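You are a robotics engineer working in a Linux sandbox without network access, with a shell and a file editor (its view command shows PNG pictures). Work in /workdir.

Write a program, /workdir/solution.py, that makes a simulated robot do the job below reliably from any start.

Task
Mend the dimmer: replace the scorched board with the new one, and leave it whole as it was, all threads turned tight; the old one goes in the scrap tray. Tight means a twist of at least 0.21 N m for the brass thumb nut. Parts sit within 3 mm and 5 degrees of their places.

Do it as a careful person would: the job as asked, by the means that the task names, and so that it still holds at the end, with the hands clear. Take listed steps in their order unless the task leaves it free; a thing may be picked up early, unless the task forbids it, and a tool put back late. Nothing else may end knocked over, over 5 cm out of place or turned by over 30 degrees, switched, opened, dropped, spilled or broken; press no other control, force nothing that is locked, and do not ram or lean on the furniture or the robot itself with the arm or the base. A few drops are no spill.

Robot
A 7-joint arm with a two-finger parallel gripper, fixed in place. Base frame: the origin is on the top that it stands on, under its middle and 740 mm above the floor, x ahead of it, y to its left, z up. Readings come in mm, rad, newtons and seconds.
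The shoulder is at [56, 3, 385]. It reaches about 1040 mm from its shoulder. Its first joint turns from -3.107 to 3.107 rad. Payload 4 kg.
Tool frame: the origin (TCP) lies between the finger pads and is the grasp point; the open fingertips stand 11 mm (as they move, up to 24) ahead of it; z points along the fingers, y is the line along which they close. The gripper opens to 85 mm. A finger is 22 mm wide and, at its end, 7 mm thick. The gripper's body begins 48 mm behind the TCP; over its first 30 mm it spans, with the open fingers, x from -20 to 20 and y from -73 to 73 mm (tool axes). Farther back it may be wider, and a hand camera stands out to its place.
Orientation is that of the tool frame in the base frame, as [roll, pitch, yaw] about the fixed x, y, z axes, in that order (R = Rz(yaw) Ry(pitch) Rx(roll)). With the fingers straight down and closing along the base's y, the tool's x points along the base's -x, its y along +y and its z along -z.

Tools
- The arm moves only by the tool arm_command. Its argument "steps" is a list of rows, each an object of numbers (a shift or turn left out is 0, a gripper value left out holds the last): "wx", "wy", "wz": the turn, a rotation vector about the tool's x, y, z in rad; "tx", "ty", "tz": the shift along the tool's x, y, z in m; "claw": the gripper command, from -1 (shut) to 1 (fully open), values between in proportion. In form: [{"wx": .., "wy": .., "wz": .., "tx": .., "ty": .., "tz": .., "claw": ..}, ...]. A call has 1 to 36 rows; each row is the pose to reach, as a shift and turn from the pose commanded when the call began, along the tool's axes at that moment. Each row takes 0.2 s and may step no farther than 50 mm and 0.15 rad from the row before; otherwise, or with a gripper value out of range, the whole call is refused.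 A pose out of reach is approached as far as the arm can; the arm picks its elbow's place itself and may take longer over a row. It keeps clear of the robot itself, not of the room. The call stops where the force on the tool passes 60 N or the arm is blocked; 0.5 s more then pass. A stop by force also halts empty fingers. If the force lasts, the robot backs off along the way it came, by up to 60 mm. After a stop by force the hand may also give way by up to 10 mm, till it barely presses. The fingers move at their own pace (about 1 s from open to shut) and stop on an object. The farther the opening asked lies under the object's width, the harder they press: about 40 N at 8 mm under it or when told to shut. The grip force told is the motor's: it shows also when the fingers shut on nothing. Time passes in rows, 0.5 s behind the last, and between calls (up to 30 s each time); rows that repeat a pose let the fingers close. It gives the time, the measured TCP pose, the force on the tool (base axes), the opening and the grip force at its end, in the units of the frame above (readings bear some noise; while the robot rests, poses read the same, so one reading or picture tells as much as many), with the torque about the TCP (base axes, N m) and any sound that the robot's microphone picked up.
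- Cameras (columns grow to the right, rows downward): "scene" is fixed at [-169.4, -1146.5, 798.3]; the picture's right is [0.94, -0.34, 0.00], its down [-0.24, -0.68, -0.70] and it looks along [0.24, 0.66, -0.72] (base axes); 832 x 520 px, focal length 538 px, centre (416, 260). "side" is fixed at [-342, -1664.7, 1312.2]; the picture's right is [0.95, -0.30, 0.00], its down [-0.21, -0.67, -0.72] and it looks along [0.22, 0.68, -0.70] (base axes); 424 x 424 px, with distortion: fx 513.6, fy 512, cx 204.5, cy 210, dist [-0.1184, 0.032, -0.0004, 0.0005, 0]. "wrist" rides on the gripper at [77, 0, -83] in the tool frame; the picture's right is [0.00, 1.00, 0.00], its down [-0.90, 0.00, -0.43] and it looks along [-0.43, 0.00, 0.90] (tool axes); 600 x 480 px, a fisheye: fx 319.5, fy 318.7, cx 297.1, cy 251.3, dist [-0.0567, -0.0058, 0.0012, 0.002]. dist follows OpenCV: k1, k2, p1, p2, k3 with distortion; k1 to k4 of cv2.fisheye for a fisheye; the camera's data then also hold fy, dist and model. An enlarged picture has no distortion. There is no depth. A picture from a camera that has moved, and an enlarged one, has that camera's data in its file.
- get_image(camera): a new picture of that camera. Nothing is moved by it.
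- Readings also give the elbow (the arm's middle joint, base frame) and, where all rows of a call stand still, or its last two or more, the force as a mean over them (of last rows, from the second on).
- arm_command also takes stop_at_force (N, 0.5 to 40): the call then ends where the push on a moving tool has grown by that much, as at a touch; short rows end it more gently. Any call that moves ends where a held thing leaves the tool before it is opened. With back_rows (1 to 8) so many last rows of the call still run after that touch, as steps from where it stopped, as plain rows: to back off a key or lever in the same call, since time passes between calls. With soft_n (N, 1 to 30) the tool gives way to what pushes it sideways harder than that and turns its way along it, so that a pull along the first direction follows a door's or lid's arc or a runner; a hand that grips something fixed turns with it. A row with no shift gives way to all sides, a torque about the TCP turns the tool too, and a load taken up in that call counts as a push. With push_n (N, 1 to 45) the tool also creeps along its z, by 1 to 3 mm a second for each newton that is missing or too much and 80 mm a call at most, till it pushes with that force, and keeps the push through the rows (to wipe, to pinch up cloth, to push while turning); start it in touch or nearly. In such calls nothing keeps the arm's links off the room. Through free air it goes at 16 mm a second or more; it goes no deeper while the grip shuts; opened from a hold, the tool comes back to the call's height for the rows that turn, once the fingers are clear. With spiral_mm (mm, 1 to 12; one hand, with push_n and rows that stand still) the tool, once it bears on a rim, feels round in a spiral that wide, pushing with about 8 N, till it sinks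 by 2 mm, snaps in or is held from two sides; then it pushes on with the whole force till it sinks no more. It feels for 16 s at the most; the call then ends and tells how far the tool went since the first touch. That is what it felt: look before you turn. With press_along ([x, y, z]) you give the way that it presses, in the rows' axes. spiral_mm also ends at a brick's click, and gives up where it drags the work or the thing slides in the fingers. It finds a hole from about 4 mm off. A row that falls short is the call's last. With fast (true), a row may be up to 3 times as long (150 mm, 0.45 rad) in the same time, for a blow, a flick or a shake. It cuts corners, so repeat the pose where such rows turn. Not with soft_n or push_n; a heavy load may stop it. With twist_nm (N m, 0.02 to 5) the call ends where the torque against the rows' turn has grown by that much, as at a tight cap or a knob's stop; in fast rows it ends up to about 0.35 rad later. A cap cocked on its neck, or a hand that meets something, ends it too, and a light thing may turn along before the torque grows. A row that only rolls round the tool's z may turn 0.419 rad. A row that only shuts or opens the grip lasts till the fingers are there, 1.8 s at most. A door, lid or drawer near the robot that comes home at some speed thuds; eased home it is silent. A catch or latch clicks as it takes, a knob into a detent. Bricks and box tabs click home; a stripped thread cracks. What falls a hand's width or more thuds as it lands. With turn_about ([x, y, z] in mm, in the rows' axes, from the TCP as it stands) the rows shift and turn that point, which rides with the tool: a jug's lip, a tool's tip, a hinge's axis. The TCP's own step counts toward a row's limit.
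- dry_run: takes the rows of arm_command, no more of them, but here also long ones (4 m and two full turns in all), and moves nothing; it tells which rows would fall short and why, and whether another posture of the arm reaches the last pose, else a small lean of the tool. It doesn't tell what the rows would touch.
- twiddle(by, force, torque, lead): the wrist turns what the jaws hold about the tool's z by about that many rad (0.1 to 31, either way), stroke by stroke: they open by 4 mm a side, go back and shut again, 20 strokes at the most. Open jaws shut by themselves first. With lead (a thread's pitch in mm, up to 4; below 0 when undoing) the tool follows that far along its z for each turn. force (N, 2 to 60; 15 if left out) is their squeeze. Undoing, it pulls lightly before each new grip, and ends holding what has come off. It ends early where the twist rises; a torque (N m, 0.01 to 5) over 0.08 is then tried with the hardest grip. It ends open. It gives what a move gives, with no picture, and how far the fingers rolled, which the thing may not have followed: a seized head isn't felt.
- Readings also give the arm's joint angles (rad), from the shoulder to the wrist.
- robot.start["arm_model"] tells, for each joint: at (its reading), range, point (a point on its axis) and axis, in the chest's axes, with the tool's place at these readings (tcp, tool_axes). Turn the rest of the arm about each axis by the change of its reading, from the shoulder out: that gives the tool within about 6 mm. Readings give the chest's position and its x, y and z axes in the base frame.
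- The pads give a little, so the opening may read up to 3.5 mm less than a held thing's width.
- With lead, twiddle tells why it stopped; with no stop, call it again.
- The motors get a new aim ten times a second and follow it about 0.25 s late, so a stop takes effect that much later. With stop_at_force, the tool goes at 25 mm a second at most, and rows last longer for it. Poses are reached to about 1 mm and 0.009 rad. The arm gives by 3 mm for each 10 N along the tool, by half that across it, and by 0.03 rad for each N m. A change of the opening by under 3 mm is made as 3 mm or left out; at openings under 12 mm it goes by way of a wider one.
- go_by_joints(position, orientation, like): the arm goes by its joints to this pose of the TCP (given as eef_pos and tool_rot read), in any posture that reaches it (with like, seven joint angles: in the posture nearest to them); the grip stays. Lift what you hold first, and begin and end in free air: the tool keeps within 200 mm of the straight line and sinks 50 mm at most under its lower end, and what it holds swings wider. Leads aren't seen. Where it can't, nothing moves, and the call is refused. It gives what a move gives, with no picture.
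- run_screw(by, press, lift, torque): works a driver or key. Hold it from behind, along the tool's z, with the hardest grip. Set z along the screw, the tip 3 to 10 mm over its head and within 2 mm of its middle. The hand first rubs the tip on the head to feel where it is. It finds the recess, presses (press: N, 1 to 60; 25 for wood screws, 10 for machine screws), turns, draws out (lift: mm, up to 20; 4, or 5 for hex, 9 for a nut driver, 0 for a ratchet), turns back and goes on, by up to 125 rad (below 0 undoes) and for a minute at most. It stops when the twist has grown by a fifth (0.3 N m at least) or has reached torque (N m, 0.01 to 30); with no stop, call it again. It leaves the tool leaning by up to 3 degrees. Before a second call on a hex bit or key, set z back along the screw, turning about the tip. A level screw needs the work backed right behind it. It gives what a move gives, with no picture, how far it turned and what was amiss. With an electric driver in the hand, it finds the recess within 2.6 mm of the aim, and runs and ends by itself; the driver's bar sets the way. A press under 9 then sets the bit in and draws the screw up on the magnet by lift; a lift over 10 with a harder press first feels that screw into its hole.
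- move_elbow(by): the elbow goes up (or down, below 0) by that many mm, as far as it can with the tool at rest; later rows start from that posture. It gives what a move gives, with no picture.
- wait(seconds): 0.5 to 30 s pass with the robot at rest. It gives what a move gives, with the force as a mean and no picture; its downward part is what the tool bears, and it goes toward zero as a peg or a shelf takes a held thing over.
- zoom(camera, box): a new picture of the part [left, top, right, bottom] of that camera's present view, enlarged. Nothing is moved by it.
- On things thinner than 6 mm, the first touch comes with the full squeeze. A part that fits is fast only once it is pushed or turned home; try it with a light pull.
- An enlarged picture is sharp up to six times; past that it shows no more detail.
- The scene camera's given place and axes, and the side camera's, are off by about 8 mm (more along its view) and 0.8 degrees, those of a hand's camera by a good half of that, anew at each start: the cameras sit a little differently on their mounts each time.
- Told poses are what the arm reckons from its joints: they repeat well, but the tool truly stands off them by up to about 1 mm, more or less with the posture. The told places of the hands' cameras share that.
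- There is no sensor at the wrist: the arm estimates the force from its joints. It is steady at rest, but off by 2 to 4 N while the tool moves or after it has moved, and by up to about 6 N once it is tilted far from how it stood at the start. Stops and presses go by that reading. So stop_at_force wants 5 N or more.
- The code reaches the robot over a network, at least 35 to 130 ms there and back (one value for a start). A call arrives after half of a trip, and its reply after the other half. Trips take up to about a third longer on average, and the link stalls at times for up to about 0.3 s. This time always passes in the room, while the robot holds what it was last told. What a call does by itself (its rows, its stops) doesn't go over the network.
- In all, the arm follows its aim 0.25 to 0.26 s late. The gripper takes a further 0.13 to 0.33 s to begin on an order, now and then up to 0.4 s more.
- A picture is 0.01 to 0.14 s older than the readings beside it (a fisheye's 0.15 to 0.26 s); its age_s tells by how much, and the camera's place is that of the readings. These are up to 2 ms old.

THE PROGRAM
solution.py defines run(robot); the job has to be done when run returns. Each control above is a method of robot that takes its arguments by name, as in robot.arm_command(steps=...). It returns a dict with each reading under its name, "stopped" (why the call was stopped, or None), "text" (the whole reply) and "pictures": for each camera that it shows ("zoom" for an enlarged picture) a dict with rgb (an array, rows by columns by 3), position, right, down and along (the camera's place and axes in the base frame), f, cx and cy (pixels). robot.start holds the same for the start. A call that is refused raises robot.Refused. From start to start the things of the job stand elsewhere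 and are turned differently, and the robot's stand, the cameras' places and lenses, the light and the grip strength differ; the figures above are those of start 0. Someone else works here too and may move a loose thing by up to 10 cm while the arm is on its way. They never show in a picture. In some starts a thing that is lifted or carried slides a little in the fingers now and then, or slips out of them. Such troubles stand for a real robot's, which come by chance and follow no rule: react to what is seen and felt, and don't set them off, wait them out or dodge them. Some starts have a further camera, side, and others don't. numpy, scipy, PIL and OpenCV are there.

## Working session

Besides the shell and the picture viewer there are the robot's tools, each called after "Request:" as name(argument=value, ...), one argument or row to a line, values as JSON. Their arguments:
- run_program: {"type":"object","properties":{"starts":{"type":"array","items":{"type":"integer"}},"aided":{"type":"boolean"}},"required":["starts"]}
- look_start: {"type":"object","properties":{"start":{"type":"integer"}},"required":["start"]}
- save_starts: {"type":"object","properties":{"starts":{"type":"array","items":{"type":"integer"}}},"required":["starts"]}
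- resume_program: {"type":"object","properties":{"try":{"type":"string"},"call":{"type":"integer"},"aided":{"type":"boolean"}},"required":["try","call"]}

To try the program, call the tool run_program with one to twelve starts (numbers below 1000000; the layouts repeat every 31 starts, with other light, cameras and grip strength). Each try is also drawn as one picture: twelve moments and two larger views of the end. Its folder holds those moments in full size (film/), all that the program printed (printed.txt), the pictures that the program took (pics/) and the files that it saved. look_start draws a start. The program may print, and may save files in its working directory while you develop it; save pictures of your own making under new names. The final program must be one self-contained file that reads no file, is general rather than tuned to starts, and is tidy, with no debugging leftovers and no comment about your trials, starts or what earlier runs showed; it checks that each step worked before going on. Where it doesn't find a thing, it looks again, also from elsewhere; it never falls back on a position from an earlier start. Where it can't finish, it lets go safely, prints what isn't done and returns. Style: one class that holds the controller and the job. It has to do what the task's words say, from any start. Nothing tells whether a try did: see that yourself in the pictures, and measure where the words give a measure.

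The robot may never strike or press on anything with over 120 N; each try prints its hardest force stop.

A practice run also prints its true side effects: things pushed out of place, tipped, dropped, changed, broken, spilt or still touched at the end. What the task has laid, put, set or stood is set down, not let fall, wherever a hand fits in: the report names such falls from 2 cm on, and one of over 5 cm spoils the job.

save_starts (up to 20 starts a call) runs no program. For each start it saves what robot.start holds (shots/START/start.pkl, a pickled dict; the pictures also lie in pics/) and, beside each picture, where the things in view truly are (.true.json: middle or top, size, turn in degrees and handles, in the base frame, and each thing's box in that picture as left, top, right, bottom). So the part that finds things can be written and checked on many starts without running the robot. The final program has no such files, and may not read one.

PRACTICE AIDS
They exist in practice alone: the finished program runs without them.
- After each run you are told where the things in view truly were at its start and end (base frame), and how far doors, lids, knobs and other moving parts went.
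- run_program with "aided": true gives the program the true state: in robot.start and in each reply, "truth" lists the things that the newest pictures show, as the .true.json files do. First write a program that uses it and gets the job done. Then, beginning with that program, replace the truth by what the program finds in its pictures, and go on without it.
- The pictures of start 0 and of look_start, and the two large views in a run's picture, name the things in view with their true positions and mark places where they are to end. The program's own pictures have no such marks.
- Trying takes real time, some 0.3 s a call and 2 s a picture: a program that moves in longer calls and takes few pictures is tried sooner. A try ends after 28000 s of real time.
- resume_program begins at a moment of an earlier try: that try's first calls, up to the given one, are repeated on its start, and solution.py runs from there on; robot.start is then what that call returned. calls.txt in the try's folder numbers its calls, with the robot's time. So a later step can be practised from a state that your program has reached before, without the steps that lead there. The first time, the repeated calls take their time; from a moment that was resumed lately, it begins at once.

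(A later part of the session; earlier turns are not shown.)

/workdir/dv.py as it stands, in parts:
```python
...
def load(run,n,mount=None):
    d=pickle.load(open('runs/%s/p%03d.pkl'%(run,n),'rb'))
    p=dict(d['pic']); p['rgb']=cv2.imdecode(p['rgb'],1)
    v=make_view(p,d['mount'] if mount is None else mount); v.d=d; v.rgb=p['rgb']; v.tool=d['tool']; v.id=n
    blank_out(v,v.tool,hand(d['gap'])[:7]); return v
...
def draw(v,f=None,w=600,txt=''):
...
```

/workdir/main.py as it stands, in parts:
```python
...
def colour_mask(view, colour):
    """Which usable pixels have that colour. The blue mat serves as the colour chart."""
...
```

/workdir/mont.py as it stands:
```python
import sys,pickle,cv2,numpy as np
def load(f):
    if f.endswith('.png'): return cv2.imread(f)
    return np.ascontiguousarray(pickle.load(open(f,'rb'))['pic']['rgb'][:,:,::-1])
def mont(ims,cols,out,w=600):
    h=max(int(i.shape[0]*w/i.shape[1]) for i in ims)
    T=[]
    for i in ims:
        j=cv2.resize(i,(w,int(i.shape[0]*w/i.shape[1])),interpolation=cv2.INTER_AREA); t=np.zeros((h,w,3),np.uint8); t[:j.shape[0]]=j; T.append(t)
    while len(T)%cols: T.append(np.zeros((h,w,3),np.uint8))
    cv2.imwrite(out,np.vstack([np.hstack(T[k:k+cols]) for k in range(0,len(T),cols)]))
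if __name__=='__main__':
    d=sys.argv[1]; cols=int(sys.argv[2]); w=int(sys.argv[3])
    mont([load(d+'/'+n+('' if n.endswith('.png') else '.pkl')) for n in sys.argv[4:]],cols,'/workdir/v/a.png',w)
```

```bash
cd /workdir && grep -v '^ *miss' runs/033_start26/log.txt | grep -v ' fit p' | cut -c1-230 | grep -v '  #.*arm_com.* 1  t' | head -230
```

```text
[   3] DROP first nut 90 1 None
[   3] locate first nut
[   6]   #1 arm_com 10  t 481.1 [598.8, 222.9, 109.6] F [0.5, -0.8, 1.3] gap 44.1 0.1 q [ 0.36  0.97 -0.07  1.32  0.08  0.86 -0.04] 
[   9] pick first nut
[  14]   #5 arm_com 20  t 489.1 [595.9, 229.0, 84.3] F [0.7, 0.5, 1.2] gap 49.9 0.0 q [ 0.57  0.97 -0.1   1.62  1.06  0.61  1.09] 
[  21]   #12 arm_com 6 {'stop_at_force': 10} t 495.9 [596.4, 229.9, 28.7] F [1.2, -0.1, 2.2] gap 49.9 0.1 q [ 0.62  1.08 -0.03  1.6   1.13  0.53  0.97] 
[  33]   #17 arm_com 20  t 505.0 [522.8, -4.1, 138.9] F [-1.4, 1.8, 1.4] gap 29.6 36.4 q [-1.13  1.2  -1.02  1.97  0.49  0.34  1.52] 
[  36]   #18 arm_com 8  t 507.2 [505.1, -61.1, 63.5] F [-0.6, 1.8, 2.8] gap 29.6 36.9 q [-1.43  1.67 -1.06  1.78  0.41  0.53  1.68] 
[  38]   #19 arm_com 2  t 508.1 [505.1, -60.7, 23.3] F [-0.7, 0.7, 4.6] gap 29.6 37.0 q [-1.42  1.75 -1.03  1.72  0.44  0.54  1.72] 
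[  41]   #22 arm_com 2  t 512.3 [504.6, -61.2, 73.4] F [-0.4, 1.8, 2.3] gap 64.7 0.0 q [-1.43  1.65 -1.07  1.8   0.41  0.53  1.66] 
[  41] back_off
[  43]   #23 arm_com 9 {'stop_at_force': 25} t 514.7 [504.5, -60.6, 113.9] F [-0.9, 0.4, 1.2] gap 64.7 0.2 q [-1.43  1.57 -1.11  1.84  0.37  0.54  1.62] 
[  43] locate first nut
[  43] locate_fallen first nut
[  45]   #24 move_el 0 {'by': 120} t 517.7 [504.6, -60.7, 113.6] F [-1.4, 0.2, 3.2] gap 64.7 0.1 q [-1.23  1.29 -0.69  1.85 -0.61  0.61  2.49] 
[  49]   #25 arm_com 20  t 522.4 [539.9, -50.3, 179.4] F [-0.5, 0.3, -0.4] gap 64.7 0.0 q [ 0.18  0.7   0.45  1.71 -0.39  0.82 -0.2 ] 
[  53]   #28 arm_com 7  t 525.8 [544.3, -37.5, 178.9] F [-0.1, -0.8, 0.1] gap 64.7 0.0 q [ 0.11  0.69  0.29  1.69 -0.25  0.8   0.22] 
[  59]   #31 arm_com 17  t 531.2 [514.3, -11.1, 179.1] F [0.8, -0.5, 0.3] gap 64.7 0.1 q [-0.18  0.64 -0.23  1.79  0.21  0.73  1.66] 
[  66]   #34 arm_com 20  t 538.0 [514.8, -29.2, 182.7] F [0.9, 0.4, -0.3] gap 64.7 0.2 q [ 0.36  0.69  0.54  1.76 -0.29  0.82 -0.3 ] 
[  68]   #35 arm_com 12  t 541.1 [516.1, -39.4, 182.7] F [0.5, 0.9, -1.2] gap 64.7 0.2 q [ 0.6   0.85  0.94  1.73 -0.56  0.96 -1.46] 
[  72]   #38 move_el 0 {'by': 120} t 544.7 [516.2, -39.8, 182.9] F [0.5, 0.8, 0.3] gap 64.7 0.0 q [ 0.14  0.68  0.17  1.71  0.1   0.84 -2.05] ['out of reach, approached as far as the arm can: row 1']
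[  75]   #39 arm_com 17  t 548.8 [537.1, -49.5, 180.5] F [-0.3, 0.9, 1.4] gap 64.7 0.1 q [-0.4   0.73 -0.47  1.69  0.43  0.83 -0.33] 
[  81]   #42 arm_com 17  t 554.0 [507.2, -23.5, 180.9] F [0.1, 0.6, -0.4] gap 64.7 0.0 q [-0.64  0.85 -0.96  1.79  0.84  0.97  1.14] 
[  88] FOUND first nut [513.73 -41.58  14.45] yaw -30 tilt 90 | truth ([513.0, -40.0, 15.0], -30.0, 90)
[  89] pick first nut
[  96]   #46 move_el 0 {'by': 120} t 564.2 [507.4, -23.6, 181.1] F [0.7, 0.7, 0.9] gap 49.9 0.1 q [-0.28  0.65 -0.34  1.8   0.3   0.74  1.61] ['out of reach, approached as far as the arm can: row 1']
[  98]   #47 arm_com 14  t 567.7 [504.4, -58.8, 81.1] F [0.0, 1.1, 2.9] gap 49.9 0.0 q [-1.18  1.26 -0.77  1.9  -0.21  0.36  2.04] 
[ 105]   #54 arm_com 6 {'stop_at_force': 10} t 574.1 [503.6, -58.7, 25.8] F [-1.1, 0.5, 3.1] gap 49.9 0.1 q [-1.17  1.4  -0.74  1.85 -0.16  0.32  2.08] 
[ 111] set_down bench
[ 117]   #61 move_el 0 {'by': 120} t 582.4 [504.5, -59.5, 25.4] F [-0.3, 1.2, 3.2] gap 29.2 37.3 q [-0.8   1.2  -0.18  1.87 -1.23  0.7   2.96] ['out of reach, approached as far as the arm can: row 1']
[ 125]   #62 arm_com 20  t 587.0 [575.0, 118.0, 131.9] F [-1.6, 1.1, 1.9] gap 29.2 36.5 q [-0.1   0.94  0.14  1.72 -1.18  0.97  0.4 ] 
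[ 129]   #63 arm_com 10  t 589.6 [621.4, 231.4, 81.7] F [-0.8, 0.5, 0.8] gap 29.2 36.4 q [ 0.16  1.12  0.22  1.41 -1.2   1.03 -0.75] 
[ 137]   #66 arm_com 11 {'stop_at_force': 9} t 593.9 [621.5, 232.1, 30.9] F [-0.6, 0.6, 2.3] gap 29.2 36.6 q [ 0.16  1.23  0.21  1.37 -1.25  1.   -0.69] 
[ 146]   #71 arm_com 8 {'stop_at_force': 5} t 599.0 [620.8, 232.9, 27.6] F [0.6, 1.2, 2.8] gap 29.2 36.6 q [ 0.16  1.23  0.21  1.37 -1.25  0.99 -0.69] ["stopped in row 7: the force on the tool changed by as much as was asked; the 
[ 146] lowered first nut 0 True gap 0.0 [621. 243.   0. 180.]
[ 148]   #73 arm_com 2  t 601.4 [620.2, 232.5, 82.3] F [-0.1, 2.3, 1.7] gap 49.1 0.1 q [ 0.17  1.12  0.22  1.41 -1.2   1.03 -0.76] 
[ 151] FOUND first nut [621. 243.   8.] yaw 180 tilt 0 | truth ([619.0, 245.0, 8.0], -106.0, 0)
[ 151] DROP first nut 105 5 None
[ 151] locate first nut
[ 155]   #76 arm_com 19  t 607.4 [617.1, 240.7, 109.3] F [-1.5, 1.0, 0.6] gap 49.1 0.1 q [ 0.58  1.02  0.35  1.22 -0.37  0.95  0.24] 
[ 157] pick first nut
[ 160]   #79 arm_com 19  t 613.5 [621.4, 234.9, 84.1] F [-2.2, 1.7, 2.5] gap 49.1 0.2 q [ 0.27  1.09  0.31  1.41 -1.16  1.   -0.86] 
[ 165]   #83 arm_com 6 {'stop_at_force': 10} t 617.5 [621.0, 234.5, 28.7] F [-0.5, 1.5, 2.3] gap 49.1 0.1 q [ 0.25  1.2   0.27  1.37 -1.2   0.95 -0.79] 
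[ 180]   #88 arm_com 20  t 626.6 [632.7, 242.1, 116.0] F [0.1, 0.9, 1.7] gap 29.2 36.8 q [ 1.44  1.58  1.22  2.03 -2.81  0.61  0.98] 
[ 183]   #89 arm_com 6  t 628.4 [635.5, 244.2, 70.0] F [1.5, 2.3, 3.0] gap 29.2 36.7 q [ 1.6   2.03  1.33  1.96 -2.98  0.53  0.97] ['the forearm leant on something, up to 13 N']
[ 192]   #90 arm_com 20  t 633.6 [606.8, 230.2, 449.8] F [1.5, 2.1, 2.1] gap 29.2 36.9 q [ 1.68  0.87  1.71  1.94 -1.28  0.41  0.53] ['the forearm leant on something, up to 13 N']
[ 197]   #91 arm_com 12  t 636.5 [492.8, 180.9, 448.9] F [0.4, 2.5, 0.4] gap 29.2 36.7 q [ 1.11  0.66  1.44  1.28 -0.67  1.73  0.58] 
[ 197] rearrange
[ 206]   #92 go_by_j 0 {'position': [492.9633593249804, 182.97353412133737, 450.0], 'orientation': [3.141592653589793, 0.0, 0.39964639455837814], 'like': [np.float64(0.399646394558378), 0.658, 0, 1.276, 0, 1.731, np.float64(-1.498
[ 214]   #93 arm_com 20  t 646.5 [635.6, 243.7, 322.6] F [0.2, 1.7, 2.8] gap 29.2 36.7 q [ 0.7   0.65 -0.01  2.1   2.29  0.95 -2.83] 
[ 218]   #94 arm_com 12  t 649.5 [635.6, 244.1, 68.7] F [0.2, 1.3, 4.0] gap 29.2 36.7 q [ 0.41  1.39 -0.38  1.91  2.58  1.54 -2.89] 
[ 220]   #95 arm_com 2  t 650.4 [636.5, 244.1, 29.2] F [1.5, 1.3, 2.4] gap 29.2 36.4 q [ 0.42  1.49 -0.36  1.84  2.61  1.55 -2.91] 
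[ 223]   #98 arm_com 2  t 654.4 [636.1, 243.2, 79.1] F [0.2, 1.0, 3.0] gap 64.4 0.1 q [ 0.4   1.37 -0.39  1.93  2.58  1.53 -2.88] 
[ 223] back_off
[ 225]   #99 arm_com 8 {'stop_at_force': 25} t 656.6 [635.6, 243.4, 119.2] F [1.7, 1.1, 3.0] gap 64.4 0.0 q [ 0.4   1.27 -0.41  1.99  2.54  1.51 -2.85] 
[ 225] locate first nut
[ 225] locate_fallen first nut
[ 229]   #100 arm_com 20  t 662.0 [502.4, 186.1, 449.6] F [0.0, 0.8, -0.2] gap 64.4 0.0 q [-0.11  0.49 -0.94  1.28  0.48  1.5  -0.44] 
[ 231]   #101 arm_com 2  t 663.8 [493.7, 183.4, 450.0] F [0.7, 1.6, 0.5] gap 64.4 0.1 q [-0.13  0.54 -0.96  1.22  0.43  1.59 -0.35] 
[ 231] rearrange
[ 234]   #102 go_by_j 0 {'position': [492.9633593249804, 182.9735341213374, 450.0], 'orientation': [3.141592653589793, 0.0, 0.39964639455837814], 'like': [np.float64(0.399646394558378), 0.536, 0, 1.216, 0, 1.595, np.float64(2.1598
[ 237]   #103 arm_com 20  t 671.6 [658.2, 216.4, 295.8] F [-0.3, 0.7, 0.8] gap 64.4 0.2 q [ 0.47  0.89  0.32  0.85 -0.25  1.43 -1.74] 
[ 239]   #104 arm_com 3  t 673.0 [668.6, 219.3, 178.2] F [-1.0, -0.5, 0.7] gap 64.4 0.0 q [ 0.47  1.02  0.3   0.97 -0.27  1.19 -1.71] 
[ 244]   #107 arm_com 17  t 678.4 [691.1, 253.1, 178.2] F [0.3, -0.1, 0.6] gap 64.4 0.1 q [ 0.36  1.11 -0.07  0.74  0.07  1.29 -0.02] 
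[ 250]   #110 arm_com 17  t 683.9 [652.1, 262.6, 177.7] F [0.7, 0.9, -0.5] gap 64.4 0.1 q [ 0.24  1.06 -0.45  0.95  0.41  1.21  1.65] 
[ 258]   #113 arm_com 20  t 690.6 [671.8, 234.3, 177.6] F [-0.9, -0.1, -0.5] gap 64.4 0.0 q [ 0.39  1.03  0.06  0.91 -0.06  1.2  -0.47] 
[ 260]   #114 arm_com 12  t 693.6 [684.1, 217.8, 169.3] F [0.3, 0.4, 0.7] gap 64.4 0.0 q [ 0.46  1.07  0.34  0.89 -0.32  1.22 -1.7 ] 
[ 265]   #117 arm_com 17  t 698.9 [706.9, 251.0, 169.5] F [-0.2, -0.8, 0.5] gap 64.4 0.1 q [ 0.36  1.17 -0.01  0.64  0.01  1.34  0.01] 
[ 271]   #120 arm_com 17  t 704.1 [668.4, 261.4, 169.2] F [0.5, 0.7, 0.9] gap 64.4 0.0 q [ 0.28  1.09 -0.36  0.87  0.34  1.22  1.71] 
[ 278] FOUND first nut [682.25 241.74   8.  ] yaw -12 tilt 0 | truth ([681.0, 243.0, 8.0], -20.0, 0)
[ 278] pick first nut
[ 285]   #124 arm_com 19  t 716.4 [684.7, 243.6, 81.9] F [-0.3, 1.0, -0.1] gap 49.1 0.0 q [ 0.38  1.2   0.03  0.86 -0.02  1.08 -0.05] 
[ 291]   #131 arm_com 6 {'stop_at_force': 10} t 722.7 [681.9, 242.5, 25.8] F [0.0, 1.1, 1.3] gap 49.1 0.1 q [ 0.38  1.28  0.02  0.85 -0.03  1.01 -0.05] 
[ 296] set_down bench
[ 301]   #136 arm_com 10  t 729.1 [602.4, 224.5, 81.5] F [0.3, 0.6, -1.6] gap 29.6 37.1 q [ 0.37  1.02 -0.04  1.31  0.04  0.82  0.11] 
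[ 308]   #139 arm_com 11 {'stop_at_force': 9} t 733.3 [602.7, 225.2, 30.8] F [0.6, 0.5, -0.3] gap 29.6 37.3 q [ 0.37  1.11 -0.03  1.3   0.04  0.74  0.11] 
[ 312]   #141 arm_com 8 {'stop_at_force': 5} t 736.0 [602.7, 225.2, 26.6] F [1.0, -0.5, 0.7] gap 29.6 37.0 q [ 0.37  1.12 -0.03  1.29  0.04  0.73  0.11] ["stopped in row 7: the force on the tool changed by as much as was asked; th
[ 312] lowered first nut 0 True gap 0.1 [603. 225.   0.   0.]
[ 315]   #143 arm_com 2  t 738.3 [601.9, 224.6, 81.5] F [0.1, 0.8, -0.7] gap 49.1 0.1 q [ 0.37  1.02 -0.04  1.31  0.04  0.81  0.11] 
[ 317] FOUND first nut [603. 225.   8.] yaw 0 tilt 0 | truth ([602.0, 226.0, 8.0], -8.0, 0)
[ 317] DROP new board 88 2 None
[ 317] locate new board
[ 321]   #146 arm_com 20  t 744.5 [269.5, 184.2, 214.6] F [0.7, 0.5, -1.5] gap 49.1 0.0 q [ 0.35  0.3  -0.44  2.3   0.24  0.57  0.76] 
[ 322]   #147 arm_com 7  t 746.5 [221.3, 177.8, 214.4] F [0.6, 0.4, -0.6] gap 49.1 0.1 q [ 0.33  0.25 -0.59  2.41  0.28  0.54  1.01] 
[ 326] pick new board
[ 331]   #151 arm_com 18  t 754.8 [252.4, 166.4, 87.8] F [2.1, 0.6, -1.0] gap 42.5 0.0 q [ 0.6   1.   -0.07  1.79  0.01  1.08 -0.09] 
[ 338]   #157 arm_com 6 {'stop_at_force': 10} t 760.8 [250.7, 167.6, 33.3] F [0.1, -0.2, -0.5] gap 42.5 0.1 q [ 0.61  1.13 -0.07  1.75  0.01  0.99 -0.09] 
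[ 352]   #162 arm_com 20  t 771.1 [315.0, -17.2, 174.0] F [-0.8, 1.8, 2.2] gap 21.8 36.7 q [-1.41  0.81 -0.8   2.44 -0.3   0.33  1.9 ] 
[ 355]   #163 arm_com 6  t 773.0 [327.3, -51.4, 87.4] F [-0.7, 2.1, 1.4] gap 21.8 37.1 q [-1.61  1.26 -0.73  2.43 -0.1  -0.01  2.16] 
[ 356]   #164 arm_com 2  t 774.0 [327.6, -50.7, 47.3] F [-1.6, 1.9, 2.8] gap 21.8 37.0 q [-1.6   1.38 -0.66  2.39 -0.04 -0.06  2.19] 
[ 359]   #167 arm_com 2  t 778.1 [327.5, -50.9, 98.5] F [-1.3, 1.7, 0.6] gap 57.3 0.0 q [-1.62  1.23 -0.75  2.44 -0.08  0.01  2.11] 
[ 359] back_off
[ 361]   #168 arm_com 9 {'stop_at_force': 25} t 780.5 [327.0, -51.2, 137.7] F [-0.5, 1.6, 1.0] gap 57.3 0.1 q [-1.65  1.11 -0.83  2.47 -0.12  0.09  2.06] 
[ 361] locate new board
[ 361] locate_fallen new board
[ 363]   #169 move_el 0 {'by': 120} t 783.2 [326.9, -51.2, 137.3] F [-0.2, 0.9, 1.9] gap 57.3 0.0 q [-1.57  1.03 -0.7   2.47 -1.    0.18  2.95] ['out of reach, approached as far as the arm can: row 1']
[ 366]   #170 arm_com 19  t 787.8 [386.6, -55.2, 265.4] F [-0.5, 0.7, 0.1] gap 57.3 0.1 q [ 0.14  0.25  0.38  2.1  -0.13  0.81 -0.34] 
[ 370]   #173 arm_com 7  t 791.1 [396.9, -30.2, 265.6] F [-0.5, -0.8, -0.3] gap 57.3 0.1 q [ 0.1   0.26  0.24  2.07 -0.09  0.82  0.1 ] 
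[ 376]   #176 arm_com 17  t 796.4 [337.6, 21.2, 265.8] F [0.6, -0.5, -0.2] gap 57.3 0.0 q [-0.06  0.15 -0.14  2.23  0.03  0.77  1.71] 
[ 382]   #179 arm_com 20  t 803.5 [354.0, -16.5, 265.7] F [-0.8, 2.3, -0.8] gap 57.3 0.1 q [ 0.14  0.17  0.23  2.19 -0.06  0.78 -0.48] 
[ 383]   #180 arm_com 12  t 806.5 [364.3, -39.6, 250.9] F [1.0, -0.3, 1.7] gap 57.3 0.1 q [ 0.3   0.24  0.53  2.19 -0.19  0.74 -1.66] 
[ 388]   #183 arm_com 17  t 811.7 [433.1, -2.1, 250.8] F [-0.6, 0.6, -0.5] gap 57.3 0.0 q [ 0.04  0.36  0.06  1.98 -0.03  0.8  -0.07] 
[ 393]   #186 arm_com 17  t 817.1 [375.3, 49.6, 251.0] F [0.6, 1.0, 0.4] gap 57.3 0.1 q [-0.19  0.29 -0.41  2.13  0.17  0.75  1.45] 
[ 423]   #189 arm_com 17  t 840.0 [319.5, 42.4, 377.2] F [0.7, 0.6, 0.0] gap 57.3 0.1 q [-0.26 -0.07 -0.39  2.02 -0.03  1.18  0.05] 
[ 426]   #192 arm_com 7  t 843.2 [257.1, 173.0, 377.5] F [0.5, 0.5, -0.6] gap 57.3 0.1 q [ 0.01 -0.07 -0.65  2.01 -0.04  1.19  0.08] 
[ 428]   #195 arm_com 7  t 846.5 [135.2, 251.4, 377.1] F [0.8, 0.1, 0.5] gap 57.3 0.1 q [ 0.27 -0.08 -0.92  2.   -0.07  1.19  0.12] 
[ 433]   #198 arm_com 20  t 853.1 [500.2, 306.0, 378.5] F [-0.5, 1.4, 1.4] gap 57.3 0.0 q [ 0.16  0.34 -0.6   1.71  0.35  0.72 -0.29] 
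[ 437]   #202 arm_com 7  t 857.9 [576.4, 145.1, 353.0] F [0.2, 1.4, 1.8] gap 57.3 0.0 q [-0.08  0.35 -0.46  1.76  0.3   0.62 -0.25] 
[ 439]   #205 arm_com 7  t 861.1 [595.5, -32.4, 352.4] F [0.8, 0.7, 1.4] gap 57.3 0.1 q [-0.35  0.34 -0.38  1.76  0.24  0.62 -0.21] 
[ 442]   #208 arm_com 10  t 865.0 [814.2, 60.0, 352.8] F [-0.3, 0.5, 0.7] gap 57.3 0.1 q [-0.05  0.85 -0.33  0.86  0.31  1.02 -0.14] 
[ 445]   #211 arm_com 7  t 868.3 [777.7, 238.8, 353.7] F [-0.1, -0.5, 1.2] gap 57.3 0.1 q [ 0.18  0.86 -0.38  0.86  0.36  1.02 -0.17] 
[ 448]   #214 arm_com 7  t 871.5 [700.4, 402.9, 353.2] F [-0.5, 0.8, 1.6] gap 57.3 0.0 q [ 0.41  0.86 -0.41  0.86  0.38  1.02 -0.18] 
[ 453] FOUND new board [1028.85  282.03  169.58] yaw -41 tilt 116 | truth ([332.0, -44.0, 25.0], 141.0, 90)
[ 453] !! locate raised there is no room to look at the new board
[ 453] back_off
[ 456]   #217 arm_com 9 {'stop_at_force': 25} t 878.9 [700.3, 402.2, 393.6] F [-0.9, 0.6, 0.2] gap 57.3 0.0 q [ 0.41  0.85 -0.44  0.74  0.39  1.15 -0.16] 
[ 456] locate new board
[ 456] locate_fallen new board
[ 456] FOUND new board [1028.85  282.03  169.58] yaw -41 tilt 116 | truth ([332.0, -44.0, 25.0], 141.0, 90)
[ 456] !! locate raised there is no room to look at the new board
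[ 456] back_off
[ 457]   #218 arm_com 8 {'stop_at_force': 25} t 881.2 [700.3, 402.0, 433.2] F [0.3, 0.7, 0.8] gap 57.3 0.1 q [ 0.44  0.86 -0.44  0.6   0.38  1.27 -0.13] 
[ 457] locate new board
[ 457] locate_fallen new board
[ 457] FOUND new board [1028.85  282.03  169.58] yaw -41 tilt 116 | truth ([332.0, -44.0, 25.0], 141.0, 90)
[ 457] !! locate raised there is no room to look at the new board
[ 457] back_off
[ 458]   #219 arm_com 8 {'stop_at_force': 25} t 883.4 [700.2, 402.4, 473.7] F [-0.3, 0.4, -0.1] gap 57.3 0.0 q [ 0.48  0.89 -0.42  0.38  0.38  1.44 -0.08] 
[ 458] locate new board
[ 458] locate_fallen new board
[ 458] FOUND new board [1028.85  282.03  169.58] yaw -41 tilt 116 | truth ([332.0, -44.0, 25.0], 141.0, 90)
[ 458] !! locate raised there is no room to look at the new board
[ 458] back_off
[ 459]   #220 arm_com 10 {'stop_at_force': 25} t 886.2 [681.4, 390.3, 513.3] F [0.4, 1.3, 0.3] gap 57.3 0.1 q [ 0.48  0.84 -0.42  0.35  0.37  1.52 -0.07] 
[ 459] locate new board
[ 459] locate_fallen new board
[ 459] FOUND new board [1028.85  282.03  169.58] yaw -41 tilt 116 | truth ([332.0, -44.0, 25.0], 141.0, 90)
[ 459] !! locate raised there is no room to look at the new board
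[ 459] back_off
[ 460]   #221 arm_com 10 {'stop_at_force': 25} t 888.9 [656.9, 374.8, 553.8] F [-1.3, 1.1, 0.7] gap 57.3 0.1 q [ 0.48  0.78 -0.42  0.35  0.36  1.59 -0.07] 
[ 460] locate new board
[ 460] locate_fallen new board
[ 460] FOUND new board [1028.85  282.03  169.58] yaw -41 tilt 116 | truth ([332.0, -44.0, 25.0], 141.0, 90)
[ 460] !! locate raised there is no room to look at the new board
[ 460] back_off
[ 461]   #222 arm_com 11 {'stop_at_force': 25} t 891.8 [628.4, 357.2, 593.4] F [-0.4, 1.6, 0.7] gap 57.3 0.0 q [ 0.48  0.7  -0.42  0.35  0.35  1.66 -0.07] 
[ 461] FOUND new board [1028.85  282.03  169.58] yaw -41 tilt 116 | truth ([332.0, -44.0, 25.0], 141.0, 90)
[ 461] DROP cover 60 2 None
[ 461] locate cover
[ 463]   #223 arm_com 20  t 895.6 [586.8, 13.5, 593.6] F [0.6, 1.6, -0.8] gap 57.3 0.0 q [-0.01  0.6  -0.13  0.41  0.09  2.05  0.04] ['out of reach, approached as far as the arm can: row 11 (row 11: joint 6 at its end (1 is at the
[ 463] !! locate raised the arm was stopped on its way (out of reach)
[ 463] back_off
[ 464]   #224 arm_com 12 {'stop_at_force': 25} t 897.2 [573.1, 13.4, 606.5] F [0.2, 1.0, -1.2] gap 57.3 0.0 q [ 0.04  0.55  0.05  0.45 -0.04  2.05  0.07] ['out of reach, approached as far as the arm can: row 5 (row 5: joint 6 at i
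[ 464] DROP cover 60 2 None
[ 464] locate cover
[ 464]   #225 arm_com 15  t 898.3 [574.2, 9.5, 604.9] F [-0.2, 1.1, -0.8] gap 57.3 0.1 q [ 0.03  0.55  0.05  0.45 -0.04  2.04  0.07] ['out of reach, approached as far as the arm can: row 2 (row 2: joint 6 at its end (1 is at the s
[ 464] !! locate raised the arm was stopped on its way (out of reach)
[ 464] back_off
[ 465]   #226 arm_com 11 {'stop_at_force': 25} t 899.7 [563.5, 9.4, 613.7] F [1.4, 0.6, 0.0] gap 57.3 0.0 q [ 0.01  0.53 -0.02  0.46  0.01  2.06  0.06] ['out of reach, approached as far as the arm can: row 4 (row 4: joint 6 at its
[ 465] DROP cover 60 2 None
[ 465] locate cover
[ 466]   #227 arm_com 15  t 900.8 [564.5, 7.4, 612.4] F [0.3, 0.7, 0.6] gap 57.3 0.0 q [ 0.01  0.53 -0.02  0.46  0.01  2.05  0.06] ['out of reach, approached as far as the arm can: row 2 (row 2: joint 6 at its end (1 is at the sho
[ 466] !! locate raised the arm was stopped on its way (out of reach)
[ 466] back_off
[ 467]   #228 arm_com 11 {'stop_at_force': 25} t 902.2 [553.5, 6.5, 622.3] F [0.2, 0.7, -1.6] gap 57.3 0.0 q [-0.    0.49 -0.02  0.5   0.01  2.05  0.06] ['out of reach, approached as far as the arm can: row 4 (row 4: joint 6 at it
[ 467] DROP cover 60 2 None
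[ 467] locate cover
[ 468]   #229 arm_com 15  t 903.2 [555.1, 4.9, 620.3] F [-1.2, 1.2, -0.5] gap 57.3 0.1 q [-0.    0.5  -0.02  0.49  0.01  2.05  0.06] ['out of reach, approached as far as the arm can: row 2 (row 2: joint 6 at its end (1 is at the s
[ 468] !! locate raised the arm was stopped on its way (out of reach)
[ 468] back_off
[ 469]   #230 arm_com 11 {'stop_at_force': 25} t 904.4 [548.7, 4.8, 627.4] F [0.0, 0.7, -0.8] gap 57.3 0.0 q [-0.    0.48 -0.02  0.48  0.01  2.06  0.06] ['out of reach, approached as far as the arm can: row 3 (row 3: joint 6 at it
[ 469] DROP cover 60 2 None
[ 469] locate cover
[ 469]   #231 arm_com 17  t 905.5 [550.1, 3.0, 626.0] F [0.0, 1.5, 0.0] gap 57.3 0.0 q [-0.01  0.49 -0.02  0.48  0.01  2.06  0.06] ['out of reach, approached as far as the arm can: row 2 (row 2: joint 6 at its end (1 is at the sho
[ 469] !! locate raised the arm was stopped on its way (out of reach)
[ 469] back_off
[ 470]   #232 arm_com 11 {'stop_at_force': 25} t 906.7 [543.1, 3.2, 631.3] F [0.9, 0.0, -0.3] gap 57.3 0.1 q [-0.01  0.46 -0.02  0.51  0.01  2.05  0.06] ['out of reach, approached as far as the arm can: row 3 (row 3: joint 6 at it
[ 470] DROP cover 60 2 None
[ 470] locate cover
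[ 471]   #233 arm_com 17  t 907.7 [545.7, 1.0, 629.8] F [-0.2, 0.6, 0.5] gap 57.3 0.2 q [-0.01  0.47 -0.02  0.5   0.01  2.05  0.07] ['out of reach, approached as far as the arm can: row 2 (row 2: joint 6 at its end (1 is at the sh
[ 471] !! locate raised the arm was stopped on its way (out of reach)
[ 471] back_off
[ 472]   #234 arm_com 11 {'stop_at_force': 25} t 908.9 [538.6, 1.9, 635.8] F [0.0, 0.3, -0.4] gap 57.3 0.0 q [-0.01  0.45 -0.02  0.52  0.01  2.05  0.07] ['out of reach, approached as far as the arm can: row 3 (row 3: joint 6 at it
```

View /workdir/runs/033_start26/film.png

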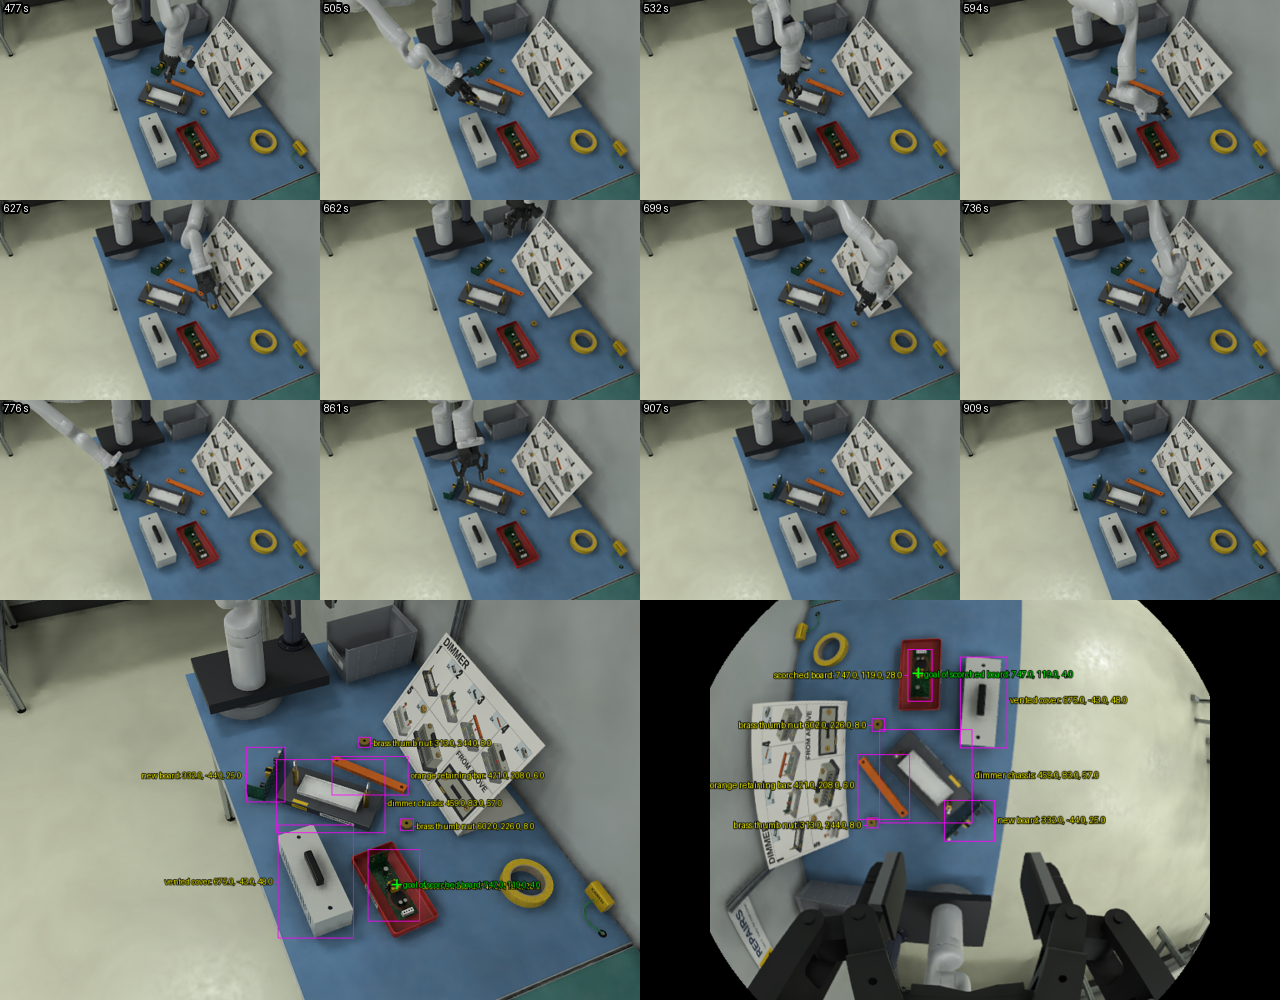

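```bash
cd /workdir && grep -n ' fit p' runs/033_start26/log.txt | tail -18 | cut -c1-170; ls runs/033_start26/p*.pkl | tail -18 | tr '\n' ' '; python - <<'E'
from dv import *
run='033_start26'
ims=[]
import glob
N=len(glob.glob('runs/%s/p*.pkl'%run))
for i in range(N-14,N-8):
    v=load(run,i); im=draw(v,None,600); m=colour_mask(v,'green')>0; im[m]=(0.5*im[m]+(0,127,0)).astype(np.uint8); ims.append(im)
mont(ims,3,'v/a.png',600)
E
```

```text
278:[ 344]  fit p029 board HELD q 0.74 n 226 [234.59 156.05   1.21 123.39] change [ 0.12  0.12  0.92 -0.41 -0.04 -0.24]
279:[ 345]  fit p029 board HELD q 0.64 n 231 [237.59 157.72   1.26 123.18] change [-0.15 -3.29  0.98  1.03 -0.27 -0.45]
310:[ 398]  fit p035 board  q 0.35 n 839 [348.36 -22.04  56.4  138.7 ] change [ 5.23  0.82 -0.18 -9.54 -0.11 -2.15]
311:[ 399]  fit p035 board  q 0.35 n 872 [348.47 -22.12  52.77 137.52] change [-0.32 -3.48  1.   -5.71 -1.13  0.33]
312:[ 399]  fit p035 board  q 0.27 n 808 [349.75 -24.92  61.79 -41.96] change [-2.74 -5.39 -3.68  1.71  0.24 -0.52]
313:[ 400]  fit p035 board  q 0.30 n 796 [352.19 -27.52  63.48 -41.56] change [ 3.42 -1.67 -1.05 -0.54 -1.1   1.51]
314:[ 401]  fit p035 board  q 0.38 n 473 [350.48 -20.45  43.02 138.2 ] change [ 3.59  6.83 11.08  2.38 -0.53  0.09]
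315:[ 401]  fit p035 board  q 0.38 n 474 [350.7  -20.2   43.57 138.21] change [ 0.04  0.04 -0.64  1.59  0.06 -0.05]
316:[ 402]  fit p035 board  q 0.39 n 466 [349.81 -28.9   42.03 -42.19] change [ 1.63 -0.98 14.46  0.89  0.38  0.44]
317:[ 402]  fit p035 board  q 0.40 n 465 [349.82 -28.98  41.85 -42.23] change [ 0.08 -0.02  0.18  0.37 -0.06  0.01]
318:[ 405]  fit p035 board  q 0.40 n 993 [345.24 -24.98  50.35 137.86] change [ 5.07  6.48  3.47 -1.18  0.25  0.1 ]
319:[ 406]  fit p035 board  q 0.36 n 1005 [347.86 -26.19  51.9  137.85] change [-2.62 -1.96 -0.07 -0.1  -0.06 -0.16]
320:[ 407]  fit p035 board  q 0.30 n 1019 [352.74 -28.03  56.19 -41.3 ] change [ 2.02  0.54  3.73  1.34 -0.06  1.71]
321:[ 407]  fit p035 board  q 0.30 n 1024 [352.84 -27.96  56.35 -41.07] change [ 0.03  0.2  -0.04  0.06  0.03  0.52]
322:[ 408]  fit p035 board  q 0.34 n 981 [350.96 -21.17  54.37 136.63] change [ 3.71 -1.8   1.12 14.33 -1.07 -0.99]
323:[ 409]  fit p035 board  q 0.34 n 980 [351.86 -19.35  49.36 136.4 ] change [ 0.14 -4.71 -2.65 -0.83  0.13 -0.41]
324:[ 412]  fit p035 board  q 0.29 n 981 [348.56 -28.76  41.79 -41.94] change [  0.63   0.45 -13.06  -0.54  -0.21  -0.09]
325:[ 413]  fit p035 board  q 0.31 n 984 [345.72 -26.01  41.45 -42.06] change [-3.91  0.42 -0.52 -0.21 -0.7  -0.47]
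runs/033_start26/p027.pkl runs/033_start26/p028.pkl runs/033_start26/p029.pkl runs/033_start26/p030.pkl runs/033_start26/p031.pkl runs/033_start26/p032.pkl runs/033_start26/p033.pkl runs/033_start26/p034.pkl runs/033_start26/p035.pkl runs/033_start26/p036.pkl runs/033_start26/p037.pkl runs/033_start26/p038.pkl runs/033_start26/p039.pkl runs/033_start26/p040.pkl runs/033_start26/p041.pkl runs/033_start26/p042.pkl runs/033_start26/p043.pkl runs/033_start26/p044.pkl 
```

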